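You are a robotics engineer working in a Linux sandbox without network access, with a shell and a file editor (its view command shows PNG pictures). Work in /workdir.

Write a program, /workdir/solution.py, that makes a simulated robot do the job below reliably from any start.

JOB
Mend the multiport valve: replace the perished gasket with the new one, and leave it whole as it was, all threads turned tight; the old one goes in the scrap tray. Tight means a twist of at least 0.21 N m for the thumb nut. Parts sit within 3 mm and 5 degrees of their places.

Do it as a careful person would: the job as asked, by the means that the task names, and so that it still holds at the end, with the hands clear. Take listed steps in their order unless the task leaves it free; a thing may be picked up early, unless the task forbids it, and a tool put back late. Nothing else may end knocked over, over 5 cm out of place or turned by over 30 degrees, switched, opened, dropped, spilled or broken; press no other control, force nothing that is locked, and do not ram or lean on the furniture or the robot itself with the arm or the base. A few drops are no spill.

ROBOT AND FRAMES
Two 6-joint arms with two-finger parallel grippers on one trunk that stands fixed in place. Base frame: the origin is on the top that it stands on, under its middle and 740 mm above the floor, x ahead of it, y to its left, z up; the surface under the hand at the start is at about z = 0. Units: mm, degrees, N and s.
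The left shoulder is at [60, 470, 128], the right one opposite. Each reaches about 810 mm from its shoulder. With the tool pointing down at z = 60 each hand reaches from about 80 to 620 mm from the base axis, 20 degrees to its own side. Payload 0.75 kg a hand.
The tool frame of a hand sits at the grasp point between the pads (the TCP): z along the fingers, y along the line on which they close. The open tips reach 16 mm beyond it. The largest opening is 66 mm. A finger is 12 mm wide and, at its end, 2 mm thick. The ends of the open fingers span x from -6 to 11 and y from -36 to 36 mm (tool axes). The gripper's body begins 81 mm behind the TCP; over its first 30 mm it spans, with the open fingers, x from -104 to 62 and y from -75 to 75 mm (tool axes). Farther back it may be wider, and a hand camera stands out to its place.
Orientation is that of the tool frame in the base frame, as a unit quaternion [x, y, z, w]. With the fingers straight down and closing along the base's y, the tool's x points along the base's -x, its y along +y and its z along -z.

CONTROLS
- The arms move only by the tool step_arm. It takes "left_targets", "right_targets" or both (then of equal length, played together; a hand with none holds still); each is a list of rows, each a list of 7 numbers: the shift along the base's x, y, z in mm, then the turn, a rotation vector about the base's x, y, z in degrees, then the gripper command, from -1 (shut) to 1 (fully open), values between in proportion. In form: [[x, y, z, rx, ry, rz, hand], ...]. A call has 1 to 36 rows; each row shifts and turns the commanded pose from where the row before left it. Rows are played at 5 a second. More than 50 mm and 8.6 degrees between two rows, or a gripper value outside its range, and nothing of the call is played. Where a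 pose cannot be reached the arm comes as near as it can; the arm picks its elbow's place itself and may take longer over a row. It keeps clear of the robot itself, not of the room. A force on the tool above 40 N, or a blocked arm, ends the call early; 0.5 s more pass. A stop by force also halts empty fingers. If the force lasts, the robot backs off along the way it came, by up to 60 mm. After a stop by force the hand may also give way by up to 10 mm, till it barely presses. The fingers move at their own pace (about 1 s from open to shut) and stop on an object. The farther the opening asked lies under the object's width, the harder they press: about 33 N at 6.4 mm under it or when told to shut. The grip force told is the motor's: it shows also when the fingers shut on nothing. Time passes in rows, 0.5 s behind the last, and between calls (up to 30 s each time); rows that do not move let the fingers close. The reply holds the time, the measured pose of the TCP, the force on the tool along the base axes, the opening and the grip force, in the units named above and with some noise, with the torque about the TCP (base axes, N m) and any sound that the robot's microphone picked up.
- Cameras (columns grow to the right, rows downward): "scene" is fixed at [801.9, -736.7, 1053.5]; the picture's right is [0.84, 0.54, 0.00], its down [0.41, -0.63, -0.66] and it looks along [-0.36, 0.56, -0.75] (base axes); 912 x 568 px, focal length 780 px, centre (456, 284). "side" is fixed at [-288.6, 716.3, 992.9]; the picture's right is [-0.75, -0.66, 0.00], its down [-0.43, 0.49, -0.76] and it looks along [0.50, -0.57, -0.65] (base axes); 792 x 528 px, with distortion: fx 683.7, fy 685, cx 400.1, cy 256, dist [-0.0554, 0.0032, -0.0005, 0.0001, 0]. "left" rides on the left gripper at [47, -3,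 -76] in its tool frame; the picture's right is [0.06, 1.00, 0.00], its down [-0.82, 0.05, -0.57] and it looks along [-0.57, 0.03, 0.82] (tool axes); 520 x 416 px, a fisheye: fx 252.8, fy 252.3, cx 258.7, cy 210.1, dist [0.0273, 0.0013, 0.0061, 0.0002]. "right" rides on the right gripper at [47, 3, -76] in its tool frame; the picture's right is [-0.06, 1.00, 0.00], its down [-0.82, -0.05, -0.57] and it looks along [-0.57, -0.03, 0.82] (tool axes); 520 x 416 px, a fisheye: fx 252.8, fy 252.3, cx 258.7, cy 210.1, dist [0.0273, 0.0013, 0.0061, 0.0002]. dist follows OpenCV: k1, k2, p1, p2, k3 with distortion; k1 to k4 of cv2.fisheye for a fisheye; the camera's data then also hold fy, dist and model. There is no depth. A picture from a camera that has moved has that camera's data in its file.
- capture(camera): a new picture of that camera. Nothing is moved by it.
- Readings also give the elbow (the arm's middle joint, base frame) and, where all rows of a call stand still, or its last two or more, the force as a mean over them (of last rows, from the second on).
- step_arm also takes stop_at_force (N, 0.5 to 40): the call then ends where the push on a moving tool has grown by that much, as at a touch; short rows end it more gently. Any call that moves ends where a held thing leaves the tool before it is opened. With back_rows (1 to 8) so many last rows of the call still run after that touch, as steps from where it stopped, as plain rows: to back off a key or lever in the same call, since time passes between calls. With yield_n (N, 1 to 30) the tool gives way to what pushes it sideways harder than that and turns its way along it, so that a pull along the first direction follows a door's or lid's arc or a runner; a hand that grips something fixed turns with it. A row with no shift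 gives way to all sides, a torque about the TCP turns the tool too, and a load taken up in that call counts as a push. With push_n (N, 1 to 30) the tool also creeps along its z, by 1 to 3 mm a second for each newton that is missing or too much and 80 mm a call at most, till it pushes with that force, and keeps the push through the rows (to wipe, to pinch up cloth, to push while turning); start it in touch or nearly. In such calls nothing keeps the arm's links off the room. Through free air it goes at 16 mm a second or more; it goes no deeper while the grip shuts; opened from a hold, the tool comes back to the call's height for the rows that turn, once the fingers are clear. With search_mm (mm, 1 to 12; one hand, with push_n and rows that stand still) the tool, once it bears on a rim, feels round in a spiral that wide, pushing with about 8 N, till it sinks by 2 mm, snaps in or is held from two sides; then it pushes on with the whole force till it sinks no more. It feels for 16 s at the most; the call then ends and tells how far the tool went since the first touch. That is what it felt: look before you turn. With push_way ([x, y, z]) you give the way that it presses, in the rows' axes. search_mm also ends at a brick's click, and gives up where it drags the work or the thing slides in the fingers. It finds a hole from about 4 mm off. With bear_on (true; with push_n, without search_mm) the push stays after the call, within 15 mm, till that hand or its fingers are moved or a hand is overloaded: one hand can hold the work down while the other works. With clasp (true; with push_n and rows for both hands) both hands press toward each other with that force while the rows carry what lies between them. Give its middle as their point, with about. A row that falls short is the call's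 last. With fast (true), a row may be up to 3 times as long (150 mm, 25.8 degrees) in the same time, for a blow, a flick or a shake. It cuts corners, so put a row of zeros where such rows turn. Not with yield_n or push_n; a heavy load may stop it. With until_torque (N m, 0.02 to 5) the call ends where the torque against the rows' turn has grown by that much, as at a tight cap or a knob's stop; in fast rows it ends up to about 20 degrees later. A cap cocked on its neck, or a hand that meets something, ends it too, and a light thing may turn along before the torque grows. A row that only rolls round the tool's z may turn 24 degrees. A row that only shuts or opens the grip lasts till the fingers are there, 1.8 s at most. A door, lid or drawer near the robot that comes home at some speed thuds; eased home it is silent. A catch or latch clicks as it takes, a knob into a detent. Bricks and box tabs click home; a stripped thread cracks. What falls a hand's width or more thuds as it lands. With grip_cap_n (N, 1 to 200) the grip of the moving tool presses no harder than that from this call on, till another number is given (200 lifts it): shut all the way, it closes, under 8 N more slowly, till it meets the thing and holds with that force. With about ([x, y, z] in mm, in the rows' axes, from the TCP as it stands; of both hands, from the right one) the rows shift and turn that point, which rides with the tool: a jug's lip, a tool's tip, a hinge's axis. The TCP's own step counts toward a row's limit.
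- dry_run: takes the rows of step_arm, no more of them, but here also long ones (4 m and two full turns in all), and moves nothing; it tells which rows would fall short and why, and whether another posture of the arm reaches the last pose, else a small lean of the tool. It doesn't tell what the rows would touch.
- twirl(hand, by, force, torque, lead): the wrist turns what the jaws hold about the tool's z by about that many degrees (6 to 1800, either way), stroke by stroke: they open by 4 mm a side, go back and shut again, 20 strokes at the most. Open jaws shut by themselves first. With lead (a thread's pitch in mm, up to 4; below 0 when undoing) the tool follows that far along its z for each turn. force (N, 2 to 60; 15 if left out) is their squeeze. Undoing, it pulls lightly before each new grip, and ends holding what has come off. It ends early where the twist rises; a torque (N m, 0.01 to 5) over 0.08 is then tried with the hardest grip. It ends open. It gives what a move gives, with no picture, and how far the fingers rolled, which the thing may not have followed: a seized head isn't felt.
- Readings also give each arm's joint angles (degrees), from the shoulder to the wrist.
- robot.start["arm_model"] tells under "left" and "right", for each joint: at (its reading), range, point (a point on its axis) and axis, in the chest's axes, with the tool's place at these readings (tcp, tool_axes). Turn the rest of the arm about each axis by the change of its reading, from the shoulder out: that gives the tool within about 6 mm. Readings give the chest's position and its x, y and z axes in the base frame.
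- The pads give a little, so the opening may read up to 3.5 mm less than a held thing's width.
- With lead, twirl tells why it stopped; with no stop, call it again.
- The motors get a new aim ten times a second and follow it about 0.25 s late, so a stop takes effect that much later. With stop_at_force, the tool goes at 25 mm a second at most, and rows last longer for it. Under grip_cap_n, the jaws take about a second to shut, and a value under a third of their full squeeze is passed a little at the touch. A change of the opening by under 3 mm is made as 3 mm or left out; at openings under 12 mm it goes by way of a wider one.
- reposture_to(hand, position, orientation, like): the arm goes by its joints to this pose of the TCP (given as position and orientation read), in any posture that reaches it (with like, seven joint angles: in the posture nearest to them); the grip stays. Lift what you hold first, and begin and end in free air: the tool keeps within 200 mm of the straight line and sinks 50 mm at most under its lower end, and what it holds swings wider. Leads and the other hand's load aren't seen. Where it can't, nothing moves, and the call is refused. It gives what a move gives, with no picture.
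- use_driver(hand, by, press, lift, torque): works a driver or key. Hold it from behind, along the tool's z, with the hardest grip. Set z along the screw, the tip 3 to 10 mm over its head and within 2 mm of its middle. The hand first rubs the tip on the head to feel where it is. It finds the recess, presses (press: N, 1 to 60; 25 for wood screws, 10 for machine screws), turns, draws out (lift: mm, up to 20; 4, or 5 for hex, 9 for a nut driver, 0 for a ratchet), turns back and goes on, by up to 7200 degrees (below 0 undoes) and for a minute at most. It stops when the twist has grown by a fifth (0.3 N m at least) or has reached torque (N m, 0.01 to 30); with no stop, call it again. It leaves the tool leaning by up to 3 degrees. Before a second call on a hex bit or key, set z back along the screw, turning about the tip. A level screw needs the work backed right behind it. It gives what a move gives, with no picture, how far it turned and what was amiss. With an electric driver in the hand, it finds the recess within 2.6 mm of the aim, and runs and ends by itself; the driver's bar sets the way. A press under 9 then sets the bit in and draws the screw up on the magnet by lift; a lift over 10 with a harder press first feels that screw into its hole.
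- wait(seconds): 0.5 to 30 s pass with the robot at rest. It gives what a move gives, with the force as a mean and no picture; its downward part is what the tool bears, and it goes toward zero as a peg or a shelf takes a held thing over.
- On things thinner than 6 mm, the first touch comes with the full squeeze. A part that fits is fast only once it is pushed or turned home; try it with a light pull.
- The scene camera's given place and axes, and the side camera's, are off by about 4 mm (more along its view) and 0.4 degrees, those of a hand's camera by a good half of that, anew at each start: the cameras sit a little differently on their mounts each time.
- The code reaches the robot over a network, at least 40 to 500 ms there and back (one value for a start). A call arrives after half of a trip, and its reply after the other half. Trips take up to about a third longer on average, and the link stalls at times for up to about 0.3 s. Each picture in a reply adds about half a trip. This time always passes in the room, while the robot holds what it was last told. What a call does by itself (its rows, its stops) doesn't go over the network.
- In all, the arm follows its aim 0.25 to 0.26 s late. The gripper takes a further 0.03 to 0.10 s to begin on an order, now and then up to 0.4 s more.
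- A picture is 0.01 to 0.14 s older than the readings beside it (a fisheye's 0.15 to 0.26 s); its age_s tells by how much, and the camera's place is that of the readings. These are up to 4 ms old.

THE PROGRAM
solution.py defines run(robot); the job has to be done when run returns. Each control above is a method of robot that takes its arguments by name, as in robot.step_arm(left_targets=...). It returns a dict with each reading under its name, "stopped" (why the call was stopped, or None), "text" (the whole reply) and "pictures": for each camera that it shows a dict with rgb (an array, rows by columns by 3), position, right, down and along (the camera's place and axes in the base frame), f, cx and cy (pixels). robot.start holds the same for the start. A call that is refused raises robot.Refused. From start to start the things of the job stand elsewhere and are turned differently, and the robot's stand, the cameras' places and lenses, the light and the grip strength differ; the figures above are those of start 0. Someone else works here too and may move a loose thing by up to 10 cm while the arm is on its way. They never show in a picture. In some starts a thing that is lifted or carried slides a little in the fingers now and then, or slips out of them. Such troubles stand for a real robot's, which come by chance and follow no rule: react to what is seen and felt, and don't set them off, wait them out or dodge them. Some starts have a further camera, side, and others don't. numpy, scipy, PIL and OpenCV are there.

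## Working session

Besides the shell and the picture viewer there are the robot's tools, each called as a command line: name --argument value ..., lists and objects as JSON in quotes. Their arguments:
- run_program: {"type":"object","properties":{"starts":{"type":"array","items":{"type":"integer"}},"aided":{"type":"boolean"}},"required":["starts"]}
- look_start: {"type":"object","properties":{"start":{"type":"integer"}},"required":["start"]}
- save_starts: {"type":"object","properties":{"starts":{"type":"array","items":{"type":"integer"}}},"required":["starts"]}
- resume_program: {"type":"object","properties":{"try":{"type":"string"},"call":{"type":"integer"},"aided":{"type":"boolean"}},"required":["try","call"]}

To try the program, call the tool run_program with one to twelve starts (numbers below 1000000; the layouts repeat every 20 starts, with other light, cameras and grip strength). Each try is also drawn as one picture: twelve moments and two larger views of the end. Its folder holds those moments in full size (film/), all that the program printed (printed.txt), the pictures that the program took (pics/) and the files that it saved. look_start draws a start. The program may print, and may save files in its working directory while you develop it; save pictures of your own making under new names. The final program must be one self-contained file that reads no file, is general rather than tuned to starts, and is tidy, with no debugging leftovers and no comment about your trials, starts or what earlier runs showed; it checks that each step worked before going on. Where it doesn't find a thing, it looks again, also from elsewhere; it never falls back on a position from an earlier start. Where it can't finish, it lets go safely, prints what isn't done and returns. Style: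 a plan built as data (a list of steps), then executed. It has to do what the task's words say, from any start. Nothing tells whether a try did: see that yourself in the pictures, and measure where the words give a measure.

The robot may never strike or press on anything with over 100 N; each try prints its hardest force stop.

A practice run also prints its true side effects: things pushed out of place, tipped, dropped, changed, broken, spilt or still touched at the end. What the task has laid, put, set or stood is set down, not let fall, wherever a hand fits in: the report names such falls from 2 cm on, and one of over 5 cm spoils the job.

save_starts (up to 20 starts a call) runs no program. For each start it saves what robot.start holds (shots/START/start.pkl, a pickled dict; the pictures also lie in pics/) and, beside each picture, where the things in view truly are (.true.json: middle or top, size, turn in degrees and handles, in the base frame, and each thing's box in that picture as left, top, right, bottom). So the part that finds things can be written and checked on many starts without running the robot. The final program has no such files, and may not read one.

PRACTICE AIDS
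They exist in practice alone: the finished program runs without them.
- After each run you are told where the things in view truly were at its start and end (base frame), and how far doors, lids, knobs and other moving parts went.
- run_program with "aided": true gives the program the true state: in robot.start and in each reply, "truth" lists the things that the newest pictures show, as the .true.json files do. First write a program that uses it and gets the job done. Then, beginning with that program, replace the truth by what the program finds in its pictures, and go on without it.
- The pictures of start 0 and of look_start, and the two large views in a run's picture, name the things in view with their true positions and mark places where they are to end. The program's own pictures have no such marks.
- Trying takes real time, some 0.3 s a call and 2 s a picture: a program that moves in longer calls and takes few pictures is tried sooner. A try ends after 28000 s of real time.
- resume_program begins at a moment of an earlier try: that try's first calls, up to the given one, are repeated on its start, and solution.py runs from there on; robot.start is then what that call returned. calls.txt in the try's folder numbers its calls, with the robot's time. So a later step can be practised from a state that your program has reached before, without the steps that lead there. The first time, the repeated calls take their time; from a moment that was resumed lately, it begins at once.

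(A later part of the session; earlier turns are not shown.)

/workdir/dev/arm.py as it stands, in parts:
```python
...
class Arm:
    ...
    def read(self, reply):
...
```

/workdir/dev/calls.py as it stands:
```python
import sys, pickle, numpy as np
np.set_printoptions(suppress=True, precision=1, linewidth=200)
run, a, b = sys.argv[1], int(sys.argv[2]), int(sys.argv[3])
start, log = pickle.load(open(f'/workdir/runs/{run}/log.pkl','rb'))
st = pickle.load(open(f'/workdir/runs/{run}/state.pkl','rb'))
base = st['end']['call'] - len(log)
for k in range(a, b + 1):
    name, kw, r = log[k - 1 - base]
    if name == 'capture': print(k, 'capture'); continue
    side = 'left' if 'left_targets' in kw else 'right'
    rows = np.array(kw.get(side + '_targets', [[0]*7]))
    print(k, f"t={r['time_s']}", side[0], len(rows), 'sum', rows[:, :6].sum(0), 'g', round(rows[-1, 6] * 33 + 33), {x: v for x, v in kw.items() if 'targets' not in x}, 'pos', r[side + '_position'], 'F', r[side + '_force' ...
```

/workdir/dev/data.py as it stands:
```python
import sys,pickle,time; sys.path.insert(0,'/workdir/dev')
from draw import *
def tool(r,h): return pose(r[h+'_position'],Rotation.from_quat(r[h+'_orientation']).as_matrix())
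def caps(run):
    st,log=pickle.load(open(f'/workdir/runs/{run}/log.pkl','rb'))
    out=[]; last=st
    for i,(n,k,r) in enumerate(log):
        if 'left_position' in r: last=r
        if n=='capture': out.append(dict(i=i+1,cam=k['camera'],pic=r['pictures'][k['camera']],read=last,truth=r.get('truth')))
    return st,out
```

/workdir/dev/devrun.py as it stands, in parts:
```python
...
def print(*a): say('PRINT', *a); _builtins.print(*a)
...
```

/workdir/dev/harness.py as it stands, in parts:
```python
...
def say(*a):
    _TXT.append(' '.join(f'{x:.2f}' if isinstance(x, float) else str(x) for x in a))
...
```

```bash
cd /workdir; cat dev/geom.py dev/solid.py dev/fit.py dev/hand.py
```

```text
from dataclasses import dataclass
from functools import partial

import cv2
import numpy as np
from scipy.spatial.transform import Rotation


# ---------------------------------------------------------------- poses

def pose(p=(0, 0, 0), R=None):
    """A 4 x 4 pose from a place and a rotation matrix."""
    T = np.eye(4)
    T[:3, 3] = p
    if R is not None:
        T[:3, :3] = R
    return T


def turn(axis, degrees):
    return cv2.Rodrigues(np.radians(degrees) * np.eye(3)["xyz".index(axis)])[0]


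def flat(x, y, z=0.0, yaw=0.0):
    """An upright pose."""
    return pose((x, y, z), turn("z", yaw))


def raised(T, height):
    return pose((0, 0, height)) @ T


def inv(T):
    return pose(-T[:3, :3].T @ T[:3, 3], T[:3, :3].T)


def apply(T, points):
    return np.asarray(points, float) @ T[:3, :3].T + T[:3, 3]


def nudge(d):
    """The pose of a six-vector: a shift in mm and a rotation vector in degrees."""
    return pose(d[:3], cv2.Rodrigues(np.radians(np.asarray(d[3:6], float)))[0])


def twist(T):
    """The six-vector of a pose."""
    return np.r_[T[:3, 3], np.degrees(cv2.Rodrigues(T[:3, :3])[0][:, 0])]


def yaw_of(T):
    return float(np.degrees(np.arctan2(T[1, 0], T[0, 0])))


def tilt_of(T):
    return float(np.degrees(np.arccos(np.clip(T[2, 2], -1, 1))))


def wrap(angle, period=360.0):
    return (angle + period / 2) % period - period / 2


def polar(radius, degrees, z=0.0):
    return np.array([radius * np.cos(np.radians(degrees)), radius * np.sin(np.radians(degrees)), z])


def norm(v):
    return float(np.linalg.norm(v))


# ---------------------------------------------------------------- pictures

class View:
    """A picture and its camera; T is the camera's pose in the base frame."""

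    def __init__(self, picture):
        self.rgb = picture["rgb"].astype(np.float32)
        self.height, self.width = self.rgb.shape[:2]
        axes = np.array([picture["right"], picture["down"], picture["along"]], float).T
        self.T = pose(picture["position"], Rotation.from_matrix(axes).as_matrix())
        self.focal = np.array([picture["f"], picture.get("fy", picture["f"])], float)
        self.centre = np.array([picture["cx"], picture["cy"]], float) - 0.5
        self.fisheye = picture.get("model") == "fisheye"
        self.dist = np.array(picture.get("dist", np.zeros(5)), float)
        self.clear = np.ones((self.height, self.width), np.uint8)
        self.likeness = None

    def _bend(self, r):
        """The lens's factor at an angle (fisheye) or a tangent (other lenses)."""
        k, r2 = self.dist, r * r
        if self.fisheye:
            return 1 + r2 * (k[0] + r2 * (k[1] + r2 * (k[2] + r2 * k[3])))
        return 1 + r2 * (k[0] + r2 * (k[1] + r2 * k[4]))

    def pixels(self, q):
        """Pixels of points given in the camera's frame."""
        side = np.hypot(q[:, 0], q[:, 1]) + 1e-9
        r = np.arctan2(side, q[:, 2]) if self.fisheye else np.minimum(side / np.maximum(q[:, 2], 1e-6), 1.5)
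        return self.centre + self.focal * q[:, :2] * (r * self._bend(r) / side)[:, None]

    def rays(self, uv):
        """Unit rays through pixels, in the camera's frame."""
        xy = (np.asarray(uv, float) - self.centre) / self.focal
        seen = np.hypot(xy[:, 0], xy[:, 1]) + 1e-9
        r = seen
        for _ in range(6):
            r = seen / self._bend(r)
        angle = r if self.fisheye else np.arctan(r)
        return np.c_[xy * (np.sin(angle) / seen)[:, None], np.cos(angle)]

    def project(self, points):
        return self.pixels(apply(inv(self.T), np.atleast_2d(points)))

    def at_height(self, uv, z):
        """Where the rays through these pixels meet the level z."""
        d = self.rays(np.atleast_2d(uv)) @ self.T[:3, :3].T
        return self.T[:3, 3] + d * ((z - self.T[2, 3]) / np.minimum(d[:, 2], -1e-3))[:, None]

    def colours(self, uv, image=None):
        uv = np.asarray(uv, np.float32)
        grid = uv.reshape(len(uv), -1, 2)
        image = self.rgb if image is None else image
        out = cv2.remap(image, grid, None, cv2.INTER_LINEAR, borderMode=cv2.BORDER_REPLICATE)
        return out.reshape(uv.shape[:-1] + image.shape[2:])

    def shows(self, uv):
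        """Which pixels lie in the picture and are not hidden by the hand."""
        u, v = np.round(uv[..., 0]).astype(int), np.round(uv[..., 1]).astype(int)
        inside = (u >= 2) & (u < self.width - 2) & (v >= 2) & (v < self.height - 2)
        return inside & (self.clear[np.clip(v, 0, self.height - 1), np.clip(u, 0, self.width - 1)] > 0)
from geom import *


# ---------------------------------------------------------------- solid models

PAINT = {"table": (140, 143, 145), "plate": (180, 180, 180), "beige": (178, 162, 128),
         "black": (54, 56, 58), "blue": (52, 98, 185), "red": (192, 46, 42), "brass": (185, 135, 35),
         "steel": (190, 190, 190), "card": (165, 118, 76), "white": (225, 222, 210),
         "worn": (120, 98, 62), "pit": (70, 60, 45), "paper": (182, 177, 168)}
PAINTS = list(PAINT)
COLOURS = np.array(list(PAINT.values()), float)


def tube(paint, radius, z0, z1, at=(0, 0), bore=0.0, frame=np.eye(4), edges=True):
    """A cylinder, solid or bored, along the z of its frame."""
    return (True, frame @ pose((at[0], at[1], (z0 + z1) / 2)), (radius, bore, (z1 - z0) / 2), paint, edges)


def prism(paint, corners, z0, z1, frame=np.eye(4), edges=True):
    """An upright prism on a convex polygon, whose corners go round to the left."""
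    corners = np.array(corners, float)
    middle = corners.mean(0)
    return (False, frame @ pose((*middle, (z0 + z1) / 2)), (corners - middle, (z1 - z0) / 2), paint, edges)


def block(paint, xs, ys, zs, frame=np.eye(4), edges=True):
    return prism(paint, [(xs[0], ys[0]), (xs[1], ys[0]), (xs[1], ys[1]), (xs[0], ys[1])], *zs, frame, edges)


def cast(solids, eye, rays):
    """Distance, paint and normal of what each ray meets first; the table lies at z = 0."""
    count = len(rays)
    far = np.where(rays[:, 2] < -1e-3, -eye[2] / np.minimum(rays[:, 2], -1e-3), 1e5)
    paint = np.zeros(count, int)
    normal = np.tile([0.0, 0.0, 1.0], (count, 1))
    for round_, T, size, colour, _ in solids:
        to = T[:3, 3] - eye
        reach2 = size[-1] ** 2 + (size[0] ** 2 if round_ else (size[0] ** 2).sum(1).max())
        along = rays @ to
        near = np.flatnonzero(to @ to - along ** 2 <= reach2)
        if not len(near):
            continue
        o, d = -to @ T[:3, :3], rays[near] @ T[:3, :3]
        d = np.where(np.abs(d) < 1e-9, 1e-9, d)
        t, n = _hit_tube(o, d, *size) if round_ else _hit_prism(o, d, *size)
        first = (t > 0) & (t < far[near])
        near = near[first]
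        far[near], paint[near], normal[near] = t[first], PAINTS.index(colour), n[first] @ T[:3, :3].T
    return far, paint, normal


def _normals(corners):
    sides = (np.roll(corners, -1, 0) - corners)[:, ::-1] * [1, -1]
    return sides / np.linalg.norm(sides, axis=1)[:, None]


def _hit_prism(o, d, corners, half):
    sides = _normals(corners)
    faces = np.vstack([np.c_[sides, np.zeros(len(sides))], [0, 0, 1], [0, 0, -1]])
    rate = d @ faces.T + 1e-12
    t = (np.r_[(sides * corners).sum(1), half, half] - faces @ o) / rate
    enter, leave = np.where(rate < 0, t, -np.inf), np.where(rate > 0, t, np.inf)
    return np.where(enter.max(1) <= leave.min(1), enter.max(1), np.inf), faces[enter.argmax(1)]


def _hit_tube(o, d, radius, bore, half):
    t = (-np.sign(d[:, 2]) * half - o[2]) / d[:, 2]
    r = np.hypot(*(o[:2] + t[:, None] * d[:, :2]).T)
    t = np.where((r <= radius) & (r >= bore), t, np.inf)
    n = -np.sign(d) * [0, 0, 1]
    a, b = (d[:, :2] ** 2).sum(1), d[:, :2] @ o[:2]
    for wall, side in ((radius, -1), (bore, 1)):
        if wall > 0:
            disc = b * b - a * (o[:2] @ o[:2] - wall ** 2)
            tw = (-b + side * np.sqrt(np.maximum(disc, 0))) / a
            p = o + tw[:, None] * d
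            hit = (disc > 0) & (np.abs(p[:, 2]) <= half) & (tw > 0) & (tw < t)
            t = np.where(hit, tw, t)
            n[hit] = -side * p[hit] * [1, 1, 0] / wall
    return t, n


def outline(solids, eye, step):
    """Points and tangents, about step mm apart, on the solids' edges as seen from eye."""
    points, tangents = [], []
    for round_, T, size, _, edges in solids:
        if not edges:
            continue
        p, t = [], []

        def line(a, b):
            n = max(1, int(norm(b - a) / step + 0.37))
            p.append(a + (b - a) * ((np.arange(n) + 0.5) / n)[:, None])
            t.append(np.tile((b - a) / norm(b - a), (n, 1)))

        if round_:
            radius, bore, half = size
            o = (eye - T[:3, 3]) @ T[:3, :3]
            for r in (radius, bore) if bore else (radius,):
                a = np.linspace(0, 2 * np.pi, max(8, int(2 * np.pi * r / step + 0.37)), endpoint=False)
                for z in (half, -half):
                    p.append(np.c_[r * np.cos(a), r * np.sin(a), np.full(len(a), z)])
                    t.append(np.c_[-np.sin(a), np.cos(a), np.zeros(len(a))])
            spread = np.degrees(np.arccos(min(1.0, radius / (norm(o[:2]) + 1e-9))))
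            for side in (-spread, spread):
                a = np.degrees(np.arctan2(o[1], o[0])) + side
                line(polar(radius, a, -half), polar(radius, a, half))
        else:
            corners, half = size
            for a, b in zip(corners, np.roll(corners, -1, 0)):
                line(np.r_[a, half], np.r_[b, half])
                if half > 0.2:
                    line(np.r_[a, -half], np.r_[b, -half])
                    line(np.r_[a, -half], np.r_[a, half])
        points.append(apply(T, np.vstack(p)))
        tangents.append(np.vstack(t) @ T[:3, :3].T)
    return np.vstack(points), np.vstack(tangents)


def distance(solids, points):
    """How far each point is from the nearest of the solids; below 0 inside."""
    nearest = np.full(len(points), np.inf)
    for round_, T, size, _, _ in solids:
        p = (points - T[:3, 3]) @ T[:3, :3]
        if round_:
            r = np.hypot(p[:, 0], p[:, 1])
            side = np.maximum(r - size[0], size[1] - r) if size[1] else r - size[0]
        else:
            sides = _normals(size[0])
            side = (p[:, :2] @ sides.T - (sides * size[0]).sum(1)).max(1)
        end = np.abs(p[:, 2]) - size[-1]
        nearest = np.minimum(nearest, np.where((side > 0) & (end > 0), np.hypot(side, end), np.maximum(side, end)))
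    return nearest


def shade(paint, normal):
    """The colour to expect of a surface: upright faces are darker than those that face up."""
    return COLOURS[paint] * (0.68 + 0.32 * normal[:, 2:3])


def placed(solids, T):
    return [(round_, T @ local, *rest) for round_, local, *rest in solids]
from solid import *


# ---------------------------------------------------------------- fitting models to pictures

OPPONENT = np.array([[1, 1, 1], [1, 0, -1], [1, -2, 1]]) * np.array([[1 / 3], [0.9], [0.5]])


def tone(rgb):
    """Log brightness and two log colour ratios; their steps don't depend on light or colour cast."""
    return np.log(np.maximum(rgb, 0) + 14.0) @ OPPONENT.T


class Thing:
    """A model at a pose. doubt: how far off the pose may be, along and about the axes of a pivot in its frame."""

    def __init__(self, solids, T, doubt=None, edges=True, pivot=np.eye(4)):
        self.solids, self.T, self.pivot = solids, T.copy(), pivot
        self.edges = edges and any(solid[4] for solid in solids)
        self.doubt = None if doubt is None else np.array(doubt, float)
        self.due, self.seen, self.support = 0.0, 0, 0.0  # edge points that should show, that do, and the share


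class Edges:
    """The model edges that a view should show, with the colours expected on their two sides."""

    def __init__(self, view, things, spacing=4.0):
        eye, to_camera = view.T[:3, 3], inv(view.T)
        world = [s for thing in things for s in placed(thing.solids, thing.T)]
        points, tangents, owner = [], [], []
        for k, thing in enumerate(things):
            if thing.edges:
                away = max(norm(thing.T[:3, 3] + thing.T[:3, :3] @ thing.solids[-1][1][:3, 3] - eye), 60.0)
                p, t = outline(placed(thing.solids, thing.T), eye, spacing * away / view.focal[0])
                points.append(p), tangents.append(t), owner.append(np.full(len(p), k))
        points, tangents, owner = np.vstack(points), np.vstack(tangents), np.concatenate(owner)
        q = apply(to_camera, points)
        uv = view.pixels(q)
        way = view.pixels(apply(to_camera, points + 0.05 * tangents)) - uv
        length = np.linalg.norm(way, axis=1)
        away = np.linalg.norm(q, axis=1)
        normal = way[:, ::-1] * [1, -1] / (length[:, None] + 1e-12)
        keep = (q[:, 2] > 5) & (length * away / view.focal[0] > 0.012)
        keep &= view.shows(uv + 3 * normal) & view.shows(uv - 3 * normal)
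        keep[keep] = cast(world, eye, (points[keep] - eye) / away[keep, None])[0] > away[keep] - 0.25
        index = np.flatnonzero(keep)
        sides = np.vstack([uv[index] + s * normal[index] for s in (-2.0, -0.4, 0.4, 2.0)])
        _, paint, facing = cast(world, eye, view.rays(sides) @ view.T[:3, :3].T)
        far_a, a, b, far_b = np.split(tone(shade(paint, facing)), 4)
        size = np.linalg.norm(b - a, axis=1)
        clean = np.linalg.norm(far_a - a, axis=1) + np.linalg.norm(far_b - b, axis=1) < 0.45 * size
        good = (size > 0.12) & clean
        index = index[good]
        self.points, self.uv, self.normal, self.owner = points[index], uv[index], normal[index], owner[index]
        self.step = (far_b - far_a)[good]

    def response(self, before, after):
        """From 0 to 1: how like the expected step the one from before to after is."""
        size = np.linalg.norm(self.step, axis=1)[:, None]
        d = after - before
        along = np.einsum("nkc,nc->nk", d, self.step) / size
        across = np.sqrt(np.maximum((d * d).sum(2) - along ** 2, 0))
        return np.clip((along - 0.7 * across) / (0.5 * size + 0.04), 0, 1)

    def match(self, view, reach):
        """For each edge point, how far along its normal the picture's edge lies, and a weight."""
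        offsets = np.arange(-reach - 3, reach + 3.01, 0.5)
        line = self.uv[:, None] + offsets[None, :, None] * self.normal[:, None]
        across = self.normal[:, None, ::-1] * [1, -1]
        rgb = sum(view.colours(line + k * across) for k in (-1.0, 0.0, 1.0)) / 3
        tones = tone(rgb)
        before, after = (tones[:, 1:-11] + tones[:, 2:-10]) / 2, (tones[:, 10:-2] + tones[:, 11:-1]) / 2
        like = self.response(before, after) * view.shows(line[:, 6:-6])
        change = rgb[:, 10:-2] - rgb[:, 2:-10]
        change /= np.linalg.norm(change, axis=2, keepdims=True) + 1e-6
        slopes = [((rgb[:, 7 + k:len(offsets) - 5 + k] - rgb[:, 5 + k:len(offsets) - 7 + k]) * change).sum(2)
                  for k in (-1, 0, 1)]
        peak = (slopes[1] >= slopes[0]) & (slopes[1] > slopes[2]) & (slopes[1] > 1.5)
        middle = offsets[6:-6]
        score = like * peak * (1 - 0.5 * (middle / (reach + 0.5)) ** 2) * slopes[1].clip(0) ** 0.25
        rows, best = np.arange(len(score)), score.argmax(1)
        lo, mid, hi = (s[rows, best] for s in slopes)
        fine = 0.25 * (hi - lo) / np.maximum(2 * mid - lo - hi, 1e-6)
        weight = np.where(score[rows, best] > 0, like[rows, best] * np.clip(mid / 12, 0, 1), 0)
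        return middle[best] + np.clip(fine, -0.5, 0.5), weight


def fit(view, things, doubt=None, reaches=(6, 4, 2.5, 2), pivot=np.eye(4), spacing=4.0):
    """Move the camera (by doubt, about pivot in its frame) and the doubtful things onto the picture's edges."""
    loose = [k for k, thing in enumerate(things) if thing.doubt is not None]
    doubts = np.concatenate([np.full(6, 1e-6) if doubt is None else np.array(doubt, float)]
                            + [things[k].doubt for k in loose]).clip(1e-6)
    home = [view.T @ pivot] + [things[k].T @ things[k].pivot for k in loose]
    x, back = np.zeros(len(doubts)), inv(pivot)
    info = np.diag(doubts ** -2.0)
    for reach in reaches:
        edges = Edges(view, things, spacing)
        if len(edges.uv) < 8:
            return None
        offset, weight = edges.match(view, reach)
        goal = (edges.uv * edges.normal).sum(1) + offset
        mine = [edges.owner == k for k in loose]
        local = [apply(inv(things[k].T @ things[k].pivot), edges.points[m]) for k, m in zip(loose, mine)]

        def misfit(x):
            points = edges.points.copy()
            for j, m in enumerate(mine):
                points[m] = apply(home[j + 1] @ nudge(x[6 * j + 6:6 * j + 12]), local[j])
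            uv = view.pixels(apply(inv(home[0] @ nudge(x[:6]) @ back), points))
            return (uv * edges.normal).sum(1) - goal

        r = misfit(x)
        J = np.zeros((len(r), len(x)))
        for i in np.flatnonzero(doubts > 1e-5):
            J[:, i] = (misfit(x + 0.01 * np.eye(len(x))[i]) - r) / 0.01
        dx = np.zeros(len(x))
        for scale in np.geomspace(reach, max(0.25 * reach, 0.6), 6):
            w = weight / (1 + ((r + J @ dx) / scale) ** 2) ** 2 / max(scale, 1.0) ** 2
            info = J.T @ (J * w[:, None]) + np.diag(doubts ** -2.0)
            dx = -np.linalg.solve(info, J.T @ (w * r) + x / doubts ** 2)
        x = x + dx
        view.T = home[0] @ nudge(x[:6]) @ back
        for j, k in enumerate(loose):
            things[k].T = home[j + 1] @ nudge(x[6 * j + 6:6 * j + 12]) @ inv(things[k].pivot)
    edges.miss, edges.weight = r + J @ dx, weight
    agree = (np.abs(edges.miss) < 1.0) & (weight > 0.15)
    contrast = np.minimum(np.linalg.norm(edges.step, axis=1) / 0.6, 1) ** 2
    view.covariance = np.linalg.inv(info)[:6, :6]
    for k, thing in enumerate(things):
        mine = edges.owner == k
        thing.due, thing.seen = contrast[mine].sum(), int(agree[mine].sum())
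        thing.support = contrast[mine & agree].sum() / max(thing.due, 1.0)
    return edges
from fit import *


# ---------------------------------------------------------------- the hand in its own camera

FINGER_EDGES = np.array([[[9.8, -0.18, 16.45], [0.12, 0.08, 15.79]],
                         [[-2.74, -0.42, 11.48], [-22.38, -5.89, -42.95]],
                         [[9.54, -4.4, 11.18], [17.03, -20.26, -25.8]]])
FINGER_SHAPE = np.array([[18.6, -23.6, -33.0], [9.2, -2.4, 16.6], [10.2, 0.1, 16.6], [-1.0, 0.2, 16.0],
                         [-26.0, -6.7, -53.0], [-22.0, -6.0, -80.0]])


def mount_of(side):
    """The hand camera's nominal pose in the tool frame."""
    s = 1 if side == "right" else -1
    axes = np.array([[-0.0602 * s, -0.8168, -0.5738], [0.9982, -0.0493 * s, -0.0346 * s], [0.0, -0.5748, 0.8183]])
    return pose((47.0, 2.85 * s, -75.6), Rotation.from_matrix(axes).as_matrix())


def hide_fingers(view, mount, gap):
    """Mark the fingers, the hand and the dark rim of the lens as hiding the picture."""
    view.clear[:] = 0
    cv2.circle(view.clear, tuple(int(c) for c in view.centre), int(1.1 * view.focal[0]), 1, -1)
    view.clear[385:] = 0
    t = np.linspace(0, 1, 8)[:, None, None]
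    shape = (FINGER_SHAPE[:-1] * (1 - t) + FINGER_SHAPE[1:] * t).transpose(1, 0, 2).reshape(-1, 3)
    for side, rim in ((1, -50), (-1, view.width + 50)):
        uv = view.pixels(apply(inv(mount), (shape - [0, gap / 2, 0]) * [1, side, 1]))
        corners = [[uv[-1, 0], 500], [rim, 500], [rim, uv[0, 1] - 6]]
        polygon = np.round(np.vstack([uv, corners])).astype(np.int32)
        cv2.fillPoly(view.clear, [polygon], 0)
        cv2.polylines(view.clear, [polygon], True, 0, 3)


def fit_mount(shots, mount):
    """The hand camera's true pose in the tool frame, from the fingers' edges in (view, gap) pairs."""
    t = np.linspace(0.1, 0.9, 16)[:, None, None]
    line = (FINGER_EDGES[:, 0] * (1 - t) + FINGER_EDGES[:, 1] * t).reshape(-1, 3)
    way = np.tile(FINGER_EDGES[:, 1] - FINGER_EDGES[:, 0], (16, 1))
    outward = np.tile([1, 1, -1], 16)
    doubt, x = np.array([2.5, 2.5, 2.5, 0.1, 0.1, 0.15]), np.zeros(6)
    for reach in (20, 14, 8, 4, 2):
        rows = []
        for view, gap in shots:
            for side in (1, -1):
                points = (line - [0, gap / 2, 0]) * [1, side, 1]
                uv = view.pixels(apply(inv(mount @ nudge(x)), points))
                normal = (view.pixels(apply(inv(mount @ nudge(x)), points + 0.002 * way * [1, side, 1])) - uv)
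                normal = normal[:, ::-1] * [1, -1] * (side * outward / np.linalg.norm(normal, axis=1))[:, None]
                offsets = np.arange(-reach - 3, reach + 3.01, 0.5)
                grey = view.colours(uv[:, None] + offsets[None, :, None] * normal[:, None]).mean(2)
                slope, inner, outer = grey[:, 2:] - grey[:, :-2], grey[:, :-12], grey[:, 12:]
                k, best = np.arange(len(uv)), (slope[:, 5:-5] / (inner + 15) ** 1.5).argmax(1)
                lo, mid, hi = (slope[k, best + j] for j in (4, 5, 6))
                miss = -offsets[6:-6][best] - np.clip(0.25 * (hi - lo) / np.maximum(2 * mid - lo - hi, 1e-6), -0.5, 0.5)
                J = [((view.pixels(apply(inv(mount @ nudge(x + 0.01 * e)), points)) - uv) * normal).sum(1) / 0.01
                     for e in np.eye(6)]
                rows.append(np.c_[np.array(J).T, miss][(outer[k, best] > 1.6 * inner[k, best]) & (mid > 4)])
        rows, dx = np.vstack(rows), np.zeros(6)
        J, miss = rows[:, :6], rows[:, 6]
        for scale in np.geomspace(reach, max(0.15 * reach, 0.4), 8):
            w = 1 / (1 + ((miss + J @ dx) / scale) ** 2) ** 2 / max(scale, 0.7) ** 2
            dx = -np.linalg.solve(J.T @ (J * w[:, None]) + np.diag(doubt ** -2), J.T @ (w * miss) + x / doubt ** 2)
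        x = x + dx
    say('mount', x, float((np.abs(miss + J @ dx) < 0.7).sum() / (96 * len(shots))))  # DEV
    return mount @ nudge(x)
```

```bash
cd /workdir; cat dev/harness.py; grep -n "====\|PRINT" runs/026_start1/say.txt | cut -c1-160; grep -n "PRINT" -B28 runs/026_start1/say.txt | head -60 | cut -c1-200
```

```text
# DEV harness
import pickle as _pickle, builtins as _builtins, traceback as _tb
np.set_printoptions(suppress=True, precision=1, linewidth=200)
_LOG, _TXT = [], []
def say(*a):
    _TXT.append(' '.join(f'{x:.2f}' if isinstance(x, float) else str(x) for x in a))
class Spy:
    def __init__(s, robot):
        s.__dict__.update(r=robot, start=robot.start, Refused=robot.Refused, n=0, truth=robot.start.get('truth'), time=robot.start.get('time_s', 0))
    def __getattr__(s, name):
        def f(**k):
            try:
                r = getattr(s.r, name)(**k)
            except s.r.Refused as e:
                say('REFUSED', name, e); raise
            s.n += 1
            if r.get('truth') is not None: s.truth = r['truth']
            s.time = r.get('time_s', s.time)
            _LOG.append((name, k, r))
            if name not in ('capture', 'dry_run'):
                extra = [l for l in r['text'].split('\n') if l.split(':')[0] not in _KEYS and 'allow' not in l and 'mean force' not in l and not l.startswith('truth')]
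                if extra or r['stopped']: say(f'  #{s.n} t={s.time}', name, extra, 'STOPPED ' + str(r['stopped']) if r['stopped'] else '')
            return r
        return f
_KEYS = {'time_s', 'chest position', 'chest axes'} | {h + '_' + k for h in ('left', 'right') for k in ('position', 'orientation', 'force', 'torque', 'finger_gap', 'finger_force', 'joint angles', 'elbow')}
def dump(robot, state=None):
    _pickle.dump((robot.start, _LOG), open('log.pkl', 'wb'))
    open('say.txt', 'w').write('\n'.join(_TXT) + '\n')
    if state is not None: _pickle.dump(state, open('state.pkl', 'wb'))

import signal as _signal
class _Watchdog(BaseException): pass
def _bark(*a):
    _signal.alarm(20); raise _Watchdog('watchdog')
def watchdog(seconds):
    try:
        _signal.signal(_signal.SIGALRM, _bark); _signal.alarm(seconds)
    except ValueError:
        import threading, os
        t = threading.Timer(seconds, lambda: os._exit(3)); t.daemon = True; t.start()
1:==== step 0 survey () #0 t=0 real 0 cpu 0
22:==== step 1 park ('lever',) #30 t=48 real 47 cpu 8
38:==== step 2 unscrew ('nut 1',) #51 t=80 real 72 cpu 9
56:==== step 3 park ('nut 1',) #90 t=244 real 173 cpu 10
70:==== step 4 unscrew ('nut 2',) #110 t=277 real 194 cpu 13
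116:==== step 5 park ('nut 2',) #159 t=459 real 298 cpu 14
130:==== step 6 unscrew ('nut 3',) #179 t=486 real 314 cpu 15
175:PRINT unscrew nut 3: the fingers have lost nut 3
176:==== step 7 park ('nut 3',) #228 t=667 real 418 cpu 17
182:PRINT park nut 3: no grasp takes the nut 3 to its place
183:PRINT park nut 3: no grasp takes the nut 3 to its place
184:PRINT park nut 3: no grasp takes the nut 3 to its place
185:PRINT park nut 3: no grasp takes the nut 3 to its place
186:PRINT park nut 3: no grasp takes the nut 3 to its place
187:PRINT Not done from step 7
147-#198 t=555    swing open yaw 290 turns 2.11 tq -0.06 off [ 0.2  0.1  0.4  0.1 -0.2  0. ] gap 41.60 F [3.0, 7.2, -1.1] 
148-#199 t=559    swing shut yaw 398 turns 2.41 tq -0.31 off [-3.3 -4.8  5.9 -0.9  0.9 -0. ] gap 25.50 F [-1.3, 4.3, -5.5] 
149-#200 t=563    swing open yaw 290 turns 2.41 tq -0.04 off [-0.1  0.6 -0.7  0.2  0.2 -0. ] gap 41.60 F [2.8, 9.1, -1.1] 
150-#201 t=567    swing shut yaw 399 turns 2.71 tq -0.02 off [-3.5 -4.6  5.3 -0.6  0.4 -0. ] gap 25.90 F [-1.8, -1.4, -0.4] 
151-#202 t=571    swing open yaw 290 turns 2.71 tq -0.03 off [-0.1 -0.2 -0.4 -0.4 -0.   0. ] gap 41.60 F [2.9, 7.9, -1.1] 
152-#203 t=575    swing shut yaw 399 turns 3.01 tq -0.13 off [-3.2 -4.5  5.2 -0.7  0.7 -0. ] gap 25.90 F [-1.5, -1.1, -0.7] 
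153-#204 t=579    swing open yaw 290 turns 3.01 tq -0.05 off [-0.4 -0.2  0.4  0.  -0.1  0. ] gap 42.00 F [2.2, 7.6, -0.7] 
154-#205 t=583    swing shut yaw 399 turns 3.31 tq -0.05 off [-3.3 -4.4  5.9 -0.7  0.7 -0. ] gap 25.50 F [-1.5, 0.2, -4.1] 
155-#206 t=587    swing open yaw 290 turns 3.31 tq -0.07 off [-0.3 -0.2  0.6  0.1  0.1 -0. ] gap 41.60 F [3.1, 7.8, -0.7] 
156-#207 t=591    swing shut yaw 399 turns 3.61 tq -0.09 off [-3.1 -4.4  6.1 -0.6  0.5 -0. ] gap 25.20 F [-1.1, 0.9, -6.1] 
157-#208 t=595    swing open yaw 290 turns 3.61 tq -0.01 off [ 0.  -0.2 -0.4 -0.2  0.   0. ] gap 42.30 F [2.4, 7.6, -1.1] 
158-#209 t=599    swing shut yaw 399 turns 3.92 tq -0.10 off [-2.9 -4.2  5.2 -0.8  0.7 -0. ] gap 25.50 F [-1.4, 1.9, -2.6] 
159-#210 t=603    swing open yaw 290 turns 3.92 tq -0.05 off [-0.1  0.4  0.6  0.1 -0.1  0. ] gap 41.60 F [1.6, 7.4, 0.1] 
160-#211 t=607    swing shut yaw 398 turns 4.21 tq -0.22 off [-3.6 -4.7  6.1 -0.7  0.9  0. ] gap 25.50 F [-1.8, 0.8, -3.2] 
161-#212 t=611    swing open yaw 290 turns 4.21 tq -0.01 off [ 0.2 -0.6 -0.5 -0.2  0.2  0. ] gap 41.60 F [2.4, 8.1, -0.1] 
162-#213 t=615    swing shut yaw 399 turns 4.52 tq -0.13 off [-2.4 -4.2  5.4 -0.8  0.7 -0. ] gap 25.50 F [-1.8, -0.1, -0.5] 
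163-#214 t=619    swing open yaw 290 turns 4.52 tq -0.04 off [-0.   0.2  0.8  0.1 -0.1  0. ] gap 41.60 F [3.2, 8.6, -0.9] 
164-#215 t=623    swing shut yaw 398 turns 4.82 tq -0.14 off [-3.3 -4.6  5.9 -0.7  0.7 -0. ] gap 25.50 F [-2.0, 0.7, -6.2] 
165-#216 t=627    swing open yaw 290 turns 4.82 tq -0.03 off [ 0.5 -0.1  0.1  0.  -0.1  0. ] gap 42.30 F [3.1, 8.5, -0.4] 
166-#217 t=630    swing shut yaw 398 turns 5.12 tq -0.08 off [-3.2 -4.3  5.5 -0.6  0.7 -0. ] gap 25.50 F [-1.5, -1.7, -4.5] 
167-#218 t=634    swing open yaw 290 turns 5.12 tq -0.05 off [-0.2 -0.1 -0.   0.  -0.1  0. ] gap 41.60 F [3.5, 7.8, -1.1] 
168-#219 t=638    swing shut yaw 398 turns 5.42 tq -0.14 off [-3.2 -4.3  5.2 -0.7  0.6 -0. ] gap 25.90 F [-1.8, 0.4, -4.3] 
169-#220 t=642    swing open yaw 290 turns 5.42 tq -0.05 off [ 0.   0.1  0.1 -0.1  0.   0. ] gap 41.60 F [2.4, 8.2, -0.3] 
170-#221 t=646    swing shut yaw 398 turns 5.72 tq -0.08 off [-3.2 -4.7  5.5 -0.7  0.6 -0. ] gap 25.50 F [-0.6, 0.8, -3.4] 
171-#222 t=650    swing open yaw 290 turns 5.72 tq -0.03 off [ 0.6 -0.   0.8  0.1 -0.1  0. ] gap 41.60 F [2.2, 7.9, -1.3] 
172-#223 t=654    swing shut yaw 399 turns 6.02 tq -0.02 off [-3.3 -3.4  2.6 -1.   0.2 -0. ] gap 25.50 F [-1.3, -3.0, -2.9] 
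173-#224 t=658    swing open yaw 290 turns 6.02 tq -0.02 off [-0.2  0.3 -0.2 -0.   0.1  0. ] gap 42.30 F [1.9, 8.0, 0.0] 
174-#225 t=663    swing shut yaw 400 turns 6.33 tq 0.01 off [ 0.2  0.2  2.9  0.1  0.  -0. ] gap 0.00 F [-3.5, -10.7, -1.2] 
175:PRINT unscrew nut 3: the fingers have lost nut 3
176-==== step 7 park ('nut 3',) #228 t=667 real 418 cpu 17
177-wide nut 3 0.00 0.00
178-#230 t=671 look right arm [-1.4 -0.3  1.7  0.1  0.1  0. ] cover:124/0.76 rotor:11/0.80 new gasket:75/0.75 nut 3:0/0.00 tray:33/0.51 body:172/0.79
179-       nut 3 moved [-0.1  0.   0.2  0.  -0.  -0. ] at [100.7 -27.8  82.4] y0 t0.1 true [107, -42, 14] y64 t91 err [-6.4 14.2 91.4]
180-#232 t=674 look right arm [ 0.4  2.  -0.9 -0.1  0.2 -0.3] cover:153/0.86 rotor:16/0.69 nut 1:30/0.81 nut 2:31/0.79 tray:66/0.52 body:214/0.89
181-#232 t=674 spot nut 3 [117.7 -26.2   8.7] y-122 t80 23 0.74 0.52 true [107, -42, 14] y64 t91 err [-1.4 -3.4 -1.4]
182:PRINT park nut 3: no grasp takes the nut 3 to its place
183:PRINT park nut 3: no grasp takes the nut 3 to its place
184:PRINT park nut 3: no grasp takes the nut 3 to its place
185:PRINT park nut 3: no grasp takes the nut 3 to its place
186:PRINT park nut 3: no grasp takes the nut 3 to its place
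187:PRINT Not done from step 7
```

```bash
cd /workdir; sed -n 1,21p runs/026_start1/say.txt | cut -c1-250; sed -n 38,46p runs/026_start1/say.txt | cut -c1-200; sed -n 70,80p runs/026_start1/say.txt | cut -c1-200;  sed -n 130,146p runs/026_start1/say.txt | cut -c1-200; python3 dev/calls.py 026_start1 220 226 | cut -c1-260
```

```text
==== step 0 survey () #0 t=0 real 0 cpu 0
mount [-0.1  0.8  2.4 -0.  -0.  -0.1] 0.92
mount [-0.5 -2.2  3.7 -0.  -0.  -0.1] 0.49
#7 t=11 look left arm [ 0.3 -2.9 -3.4 -0.2  1.6  0.6] lever:57/0.98 cover:117/0.96 nut 1:33/0.96 nut 2:37/0.99 nut 3:31/0.81 body:197/0.93
#9 t=14 look left arm [-0.2  0.   0.3 -0.   0.1  0. ] lever:64/0.94 cover:114/0.91 nut 1:47/0.99 nut 2:44/0.92 nut 3:49/0.99 body:205/0.89
#11 t=16 look left arm [-0.3 -0.4 -0.1  0.   0.  -0. ] lever:74/0.89 cover:126/0.88 nut 1:58/0.90 nut 2:55/0.91 nut 3:55/0.90 body:188/0.95
#13 t=19 look left arm [-0.2 -0.2 -0.7  0.1 -0.  -0. ] lever:9/1.00 cover:70/0.89 nut 1:34/0.99 nut 2:10/0.90 body:97/0.73
#13 t=19 spot new gasket [210.5 282.2   9.9] y42 t0 164 0.81 0.35 true [211, 283, 16] y-29 t0 err [-0.5 -0.8 -2.1]
#13 t=19 spot tray none
#15 t=22 look left arm [-0.5 -0.5  0.1  0.3  0.  -0. ] cover:70/0.86 new gasket:6/1.00 nut 1:33/0.97 body:85/0.77
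#15 t=22 spot tray none
#17 t=26 look left arm [0. 0. 0. 0. 0. 0.] new gasket:73/0.78
#17 t=26 spot tray none
#20 t=32 look right arm [ 9.7  4.2 -3.1 -4.1 -2.6 -3.4] lever:56/0.98 cover:101/0.96 new gasket:76/0.68 nut 1:32/0.82 nut 2:31/0.84 nut 3:18/0.78 body:179/0.88
#22 t=35 look right arm [ 0.1 -0.2  0.5 -0.1  0.1  0.1] lever:69/0.96 cover:118/0.94 new gasket:169/0.75 nut 1:35/0.80 nut 2:50/0.97 nut 3:28/0.88 body:197/0.77
#24 t=37 look right arm [ 0.6 -0.7  1.  -0.1 -0.   0. ] lever:74/0.89 cover:131/0.83 new gasket:178/0.74 nut 1:60/0.88 nut 2:60/0.98 nut 3:55/0.87 body:187/0.90
#26 t=41 look right arm [0. 0. 0. 0. 0. 0.] cover:36/0.51 body:60/0.66
#26 t=41 spot tray [ 131.  -236.    -5.8] y52 t1 103 0.99 0.64 true [129, -236, 16] y-38 t0 err [ 1.9  0.1 -5.8]
#28 t=44 look right arm [0. 0. 0. 0. 0. 0.] tray:11/0.33
#30 t=48 look right arm [0. 0. 0. 0. 0. 0.] tray:14/0.74
V [138.1  48.6   0. ] -0.07 leaflet fixed 1.1162351 -6.00 unseen [array([-0.1,  0.2, -0.2,  1.8,  1.3, -0.5,  2. , -0.2, -1.3, -0.4, -0.2,  0.5]), array([  0.2,   0. ,  -0.8,  -5.3,  -0.5,  -2.5, -11.6,   8.5,   2.1,   0.1,   0.4,   0.9])]
==== step 2 unscrew ('nut 1',) #51 t=80 real 72 cpu 9
#54 t=88 look right arm [ 4.6  1.7  1.6 -0.3  0.5  0. ] cover:173/0.82 rotor:43/0.84 new gasket:101/0.49 nut 1:72/0.94 nut 2:11/0.84 body:89/0.57
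       nut 1 moved [ 0.6 -0.1 -0.6 -0.3  0.1 -0.1] at [222.7  48.4  80.4] y-0 t0.1 true [224, 50, 104] y0 t0 err [-1.2 -1.5 -0.6]
#56 t=96    swing open yaw 270 turns 0.00 tq -0.03 off [-0.   0.4  3.4  0.1  0.1 -0. ] gap 42.00 F [5.8, 15.0, 1.0] 
#59 t=107    swing shut yaw 600 turns 0.92 tq -0.03 off [ 2.9 -0.5 -0.9  0.2 -0.  -0. ] gap 26.90 F [-1.2, -2.4, 4.3] 
#61 t=118    swing open yaw 270 turns 0.92 tq -0.03 off [-0.4  0.5  1.6  0.1  0.1 -0. ] gap 42.00 F [1.5, 4.7, -0.7] 
#63 t=128    swing shut yaw 600 turns 1.83 tq -0.03 off [ 3.5 -0.   1.5  0.6 -0.1 -0. ] gap 25.50 F [-4.6, -11.3, -1.0] 
#65 t=138    swing open yaw 270 turns 1.83 tq 0.02 off [ 0.9  0.1  1.3 -0.   0.1  0. ] gap 41.60 F [4.1, 10.4, 0.5] 
#67 t=148    swing shut yaw 600 turns 2.75 tq -0.03 off [ 3.5  0.1  1.1  0.5 -0.  -0. ] gap 25.90 F [-3.7, -8.1, 0.2] 
==== step 4 unscrew ('nut 2',) #110 t=277 real 194 cpu 13
#112 t=281 look left arm [-0.4  0.4 -0.1 -0.  -0.1 -0. ] cover:103/0.86 new gasket:57/0.80 nut 1:35/0.84 nut 2:43/1.00 nut 3:60/0.84 body:148/0.79
       nut 2 moved [-0.2 -0.   0.2  0.1  0.1  0.1] at [102.5 124.7  81.2] y-0 t0.0 true [104, 126, 104] y0 t0 err [-1.5 -1.3  0.2]
#114 t=285    swing open yaw 320 turns 0.00 tq 0.02 off [ 0.7  0.7 -0.1 -0.1 -0.7 -0. ] gap 42.00 F [-1.9, 6.7, -0.1] 
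#115 t=289    swing shut yaw 429 turns 0.30 tq 0.00 off [-0.6 -0.6  0.5 -0.1  0.1  0. ] gap 26.90 F [2.6, -11.8, -4.7] 
#116 t=293    swing open yaw 320 turns 0.30 tq -0.00 off [-0.2  0.7 -0.  -0.  -0.1 -0. ] gap 42.00 F [-2.4, 6.3, -0.7] 
#117 t=298    swing shut yaw 429 turns 0.61 tq -0.02 off [-0.7 -1.1  0.5 -0.3  0.1  0. ] gap 27.30 F [3.6, -9.1, -3.7] 
#118 t=301    swing open yaw 320 turns 0.61 tq 0.02 off [-0.1  0.5  0.5 -0.  -0.1 -0. ] gap 42.30 F [-1.7, 7.3, -0.1] 
#119 t=306    swing shut yaw 430 turns 0.91 tq 0.02 off [-0.7 -0.9  0.1 -0.2  0.1  0. ] gap 27.30 F [3.2, -11.5, -4.2] 
#120 t=310    swing open yaw 320 turns 0.91 tq -0.01 off [-0.2  0.1  0.3 -0.   0.1 -0. ] gap 42.30 F [-1.8, 6.8, -1.7] 
#121 t=314    swing shut yaw 430 turns 1.22 tq 0.01 off [-0.5 -0.6  0.3 -0.2 -0.  -0. ] gap 27.30 F [3.0, -9.2, -2.5] 
==== step 6 unscrew ('nut 3',) #179 t=486 real 314 cpu 15
#182 t=495 look right arm [-5.3 -1.5 -2.9  0.1 -0.7  1. ] cover:136/0.86 rotor:23/0.91 new gasket:47/0.81 nut 3:44/1.00 tray:24/0.56 body:156/0.85
       nut 3 moved [-1.8 -0.3  1.2  0.  -0.1  0.1] at [100.7 -27.8  82.2] y-0 t0.0 true [105, -26, 104] y0 t0 err [-4.3 -1.8  1.2]
#184 t=499    swing open yaw 290 turns 0.00 tq -0.02 off [ 0.6 -0.5 -1.7 -0.5 -0.1  0. ] gap 42.30 F [3.1, 6.9, -0.3] 
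#185 t=503    swing shut yaw 398 turns 0.30 tq -0.17 off [-2.8 -4.2  3.7 -0.8  0.6 -0. ] gap 26.90 F [-2.2, -1.1, 0.2] 
#186 t=508    swing open yaw 290 turns 0.30 tq -0.00 off [ 0.6  0.  -1.2 -0.3  0.2  0. ] gap 42.00 F [3.1, 8.2, -0.4] 
#187 t=511    swing shut yaw 399 turns 0.60 tq -0.06 off [-3.  -4.7  4.2 -1.   0.4 -0. ] gap 26.90 F [-2.3, -0.8, -5.1] 
#188 t=515    swing open yaw 290 turns 0.60 tq -0.05 off [-0.2 -0.8 -0.5 -0.1  0.1  0. ] gap 42.00 F [3.0, 8.6, -0.7] 
#189 t=519    swing shut yaw 399 turns 0.90 tq -0.05 off [-2.5 -4.2  4.9 -1.   0.8 -0. ] gap 25.50 F [-1.2, 1.2, -4.9] 
#190 t=523    swing open yaw 290 turns 0.90 tq -0.04 off [-0.2  0.2  0.2  0.2 -0.1  0. ] gap 41.60 F [2.6, 8.2, -0.7] 
#191 t=527    swing shut yaw 398 turns 1.21 tq -0.27 off [-3.3 -4.5  5.7 -0.6  0.9  0. ] gap 25.50 F [-1.3, 1.5, -4.4] 
#192 t=531    swing open yaw 290 turns 1.21 tq -0.02 off [ 0.4  0.1 -0.4 -0.1  0.3  0. ] gap 41.60 F [2.3, 8.6, -0.6] 
#193 t=535    swing shut yaw 398 turns 1.51 tq -0.07 off [-3.3 -4.4  5.7 -0.6  0.6 -0. ] gap 25.50 F [-1.1, 0.2, -4.3] 
#194 t=539    swing open yaw 290 turns 1.51 tq -0.06 off [-0.8 -0.7  0.9  0.1 -0.   0. ] gap 41.60 F [3.1, 7.1, -1.1] 
#195 t=543    swing shut yaw 398 turns 1.81 tq -0.23 off [-2.7 -4.2  6.3 -0.7  0.9  0. ] gap 25.50 F [-1.9, 1.5, -4.1] 
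#196 t=547    swing open yaw 290 turns 1.81 tq -0.03 off [ 0.5  0.2  0.2 -0.1 -0.  -0. ] gap 42.30 F [3.0, 7.3, -1.0] 
#197 t=551    swing shut yaw 398 turns 2.11 tq -0.22 off [-3.4 -4.8  5.9 -0.8  0.9 -0. ] gap 25.50 F [-0.3, 4.8, -1.9] 
220 t=642.4 r 16 sum [   1.1   -8.8   -1.4   -8.2    3.5 -111.5] g 42 {} pos [110.3, -38.6, 124.4] F [2.4, 8.2, -0.3] gap 41.6 0.0  
221 t=646.4 r 15 sum [ -1.1   8.8   1.6   8.6  -2.  111.3] g 0 {'grip_cap_n': 200} pos [112.3, -26.2, 128.8] F [-0.6, 0.8, -3.4] gap 25.5 32.5  
222 t=650.4 r 16 sum [   1.1   -8.8   -1.4   -8.2    3.5 -111.5] g 42 {} pos [109.8, -38.5, 124.1] F [2.2, 7.9, -1.3] gap 41.6 0.1  
223 t=654.4 r 15 sum [ -0.8   8.7   2.3   8.8  -2.1 111.5] g 0 {'grip_cap_n': 200} pos [112.3, -27.6, 132.1] F [-1.3, -3.0, -2.9] gap 25.5 32.7  
224 t=658.4 r 16 sum [   1.1   -8.8   -1.4   -8.2    3.6 -111.5] g 42 {} pos [110.5, -38.9, 125.3] F [1.9, 8.0, 0.0] gap 42.3 0.1  
225 t=662.6 r 15 sum [ -1.2   9.    1.3   8.7  -2.  111.6] g 0 {'grip_cap_n': 200} pos [108.9, -30.9, 131.8] F [-3.5, -10.7, -1.2] gap 0.0 25.7  
226 t=663.3 r 1 sum [ 0.1 -1.   0.9  0.3 -0.1 -0.7] g 0 {} pos [109.2, -30.9, 130.1] F [2.1, 7.3, 1.5] gap 0.0 25.8  
```

```bash
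cd /workdir; for s in 0 1 2 3 4 5 6 7 8 11 13 15; do python3 - <<EOF
import re,numpy as np
L=open('runs/026_start$s/say.txt').read().split('\n')
step=None;out={}
for l in L:
    if l.startswith('===='): step=l.split('#')[0][10:].replace("('","").replace("',)","")
    m=re.search(r'swing shut yaw (\S+) turns (\S+) tq (\S+) off \[([^\]]*)\]',l)
    if m: out.setdefault(step,[]).append([float(x) for x in m.group(4).split()])
print($s, ' | '.join(f"{k.strip()[:2]}:n{len(v)} {np.median(np.array(v)[:,:3],0).round(0)}" for k,v in out.items()))
EOF
done
```

```text
0 2 :n18 [ 0. -0. -0.] | 4 :n8 [-0.  0. -1.] | 6 :n7 [0. 0. 0.] | 15:n23 [ 0. -0. -0.] | 17:n11 [-1. -0.  1.] | 19:n8 [ 0. -1.  2.]
1 2 :n7 [ 3. -0. -0.] | 4 :n21 [-1. -1.  0.] | 6 :n21 [-3. -4.  6.]
2 2 :n7 [ 0. -1.  2.] | 4 :n21 [0. 0. 0.] | 6 :n21 [ 0.  0. -0.] | 15:n9 [0. 0. 2.] | 17:n23 [-0.  0. -0.] | 19:n25 [ 0. -1.  1.]
3 2 :n7 [-0.  1.  1.] | 4 :n7 [ 0. -1.  0.] | 6 :n8 [ 0.  0. -2.] | 15:n8 [-0.  0. -2.] | 17:n8 [0. 0. 0.] | 19:n8 [ 0. -0. -1.]
4 2 :n7 [ 0.  0. -0.] | 4 :n15 [-0. -0. -1.] | 6 :n7 [ 0. -0. -1.] | 15:n8 [-0. -0.  1.] | 17:n16 [-1.  0. -1.] | 19:n8 [ 0. -1.  0.]
5 2 :n7 [-0. -1. -0.] | 4 :n23 [-0.  0.  0.] | 6 :n26 [0. 0. 0.] | 15:n10 [ 1. -1. -1.] | 17:n24 [-0.  0. -0.] | 19:n28 [0. 0. 1.]
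6 2 :n7 [-0.  0. -1.] | 4 :n7 [0. 1. 0.] | 6 :n7 [ 0.  0. -1.] | 15:n8 [-1.  0. -0.]
7 2 :n17 [-0. -0. -0.] | 4 :n7 [ 0. -0.  0.] | 6 :n7 [ 0. -0. -0.] | 15:n18 [-0. -0. -0.] | 17:n8 [-0. -0. -1.] | 19:n9 [-0. -0.  1.]
8 2 :n7 [-0.  1. -0.] | 4 :n20 [-0. -0. -0.] | 6 :n21 [-0.  0. -0.] | 15:n8 [-0. -0.  0.] | 17:n21 [0. 0. 0.] | 19:n25 [-0.  1.  0.]
11 2 :n7 [ 0. -0.  0.] | 4 :n7 [ 0.  0. -0.] | 6 :n7 [-0. -1. -1.] | 15:n9 [ 0. -0. -0.] | 17:n8 [-0.  0. -0.] | 19:n8 [0. 1. 1.]
13 2 :n7 [0. 0. 0.] | 4 :n7 [ 0.  0. -0.] | 6 :n7 [ 1.  1. -1.] | 15:n8 [ 0.  0. -0.] | 17:n8 [-0. -0. -0.] | 19:n8 [-0. -0.  0.]
15 2 :n7 [ 1.  0. -1.] | 4 :n18 [ 0.  0. -0.] | 6 :n8 [-0.  0.  1.] | 15:n8 [ 0. -0. -0.] | 17:n19 [-0. -0.  0.] | 19:n9 [ 0. -0.  1.]
```

```bash
cd /workdir; for s in 0 1 2 3 4 5 6 7 8 11 13 15; do echo $s $(grep "^mount" runs/026_start$s/say.txt | cut -c6-); done; cat dev/show.py dev/offl.py; ls runs/026_start1 runs/026_start1/pics | head -20
```

```text
0 [ 3.1 1.1 -3.6 -0. 0.1 -0.1] 0.96 [-2.9 2.8 0.7 -0. -0.1 -0.2] 0.84
1 [-0.1 0.8 2.4 -0. -0. -0.1] 0.92 [-0.5 -2.2 3.7 -0. -0. -0.1] 0.49
2 [-0.5 -2. -2.2 0. 0.1 0. ] 0.94 [-1.9 0.4 2.8 0. -0. -0. ] 0.93
3 [-0.2 0.3 -0.7 0. 0. -0.1] 0.96 [ 0. -1.2 -0.1 0. -0. 0. ] 0.98
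4 [-0.4 -1.9 -5.6 -0. 0. -0.1] 0.88 [ 0.2 1.6 -1. -0. -0. -0.1] 0.95
5 [ 1. -0.3 -0.5 0. 0. -0.1] 0.98 [-1.2 0.1 -1.3 -0. -0. -0.1] 0.97
6 [ 2.2 -1.3 -1.9 -0. 0. -0. ] 0.98 [-0.4 -1.1 -0.5 0. -0. 0. ] 0.98
7 [ 0.6 0. -1. 0. 0. -0. ] 0.93 [-0.5 0. 3.8 -0. -0.1 -0.1] 0.93
8 [-0.2 -0.5 -0.1 -0. 0. -0.1] 0.87 [-0.6 1.3 -3. 0. -0.1 -0.2] 0.86
11 [ 0.5 2. 0.8 0. 0. -0.1] 0.90 [-0.4 1.1 3.8 -0. -0.1 0. ] 0.94
13 [-0.7 -0.7 0.5 0. 0. -0.1] 0.95 [ 3.1 -0.4 -0.1 0. -0. 0.2] 0.97
15 [ 0.5 0.7 3.2 -0. -0. 0.1] 0.96 [-1.9 2.3 0.1 -0. -0.1 -0. ] 0.92
# usage: show.py cols scale run:call ...   (pictures by my call numbers)
from data import *
ims=[];lab=[];cache={}
for a in sys.argv[3:]:
    run,calls=a.split(':')
    if run not in cache: cache[run]=pickle.load(open(f'/workdir/runs/{run}/log.pkl','rb'))[1]
    log=cache[run]
    import re
    base=int(re.search(r'#(\d+)',open(f'/workdir/runs/{run}/say.txt').read()).group(1))
    for c in calls.split(','):
        n,k,r=log[int(c)-1-base]; ims.append(np.ascontiguousarray(r['pictures'][k['camera']]['rgb'][:,:,::-1])); lab.append(f'{run}:{c}')
mont(ims,'/workdir/pics/v.png',int(sys.argv[1]),float(sys.argv[2]),lab)
from t22 import *
from room import *
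import re
np.set_printoptions(suppress=True, precision=1, linewidth=200)
def load(run):
    st,log=pickle.load(open(f'/workdir/runs/{run}/log.pkl','rb')); states=pickle.load(open(f'/workdir/runs/{run}/state.pkl','rb'))
    base=int(re.search(r'#(\d+)',open(f'/workdir/runs/{run}/say.txt').read()).group(1))
    return st,{i+1+base:l for i,l in enumerate(log)},states
def view_at(log,states,c):
    d=states['views'][c]; v=View(log[c][2]['pictures'][d['side']]); v.T=d['T']@d['mount']; hide_fingers(v,d['mount'],d['gap']); return v,d
def old_views(run):
    st,log,states=load(run); S=states[1]; arms={}
    for ad in S['arms']:
        a=Arm.__new__(Arm); a.__dict__.update(ad); arms[a.side]=a
    out={}
    for c,(n,k,r) in log.items():
        if 'left_position' in r:
            for a in arms.values(): a.read(r)
        elif k['camera'] in arms:
            a=arms[k['camera']]; v=View(r['pictures'][a.side]); v.T=a.T@a.mount; hide_fingers(v,a.mount,a.gap); out[c]=v
    return out,S
runs/026_start1:
calls.txt
film
film.png
log.pkl
pics
printed.txt
say.txt
solution.py
state.pkl

runs/026_start1/pics:
000_left.json
000_left.png
000_right.json
000_right.png
000_scene.json
000_scene.png
000_side.json
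000_side.png
```

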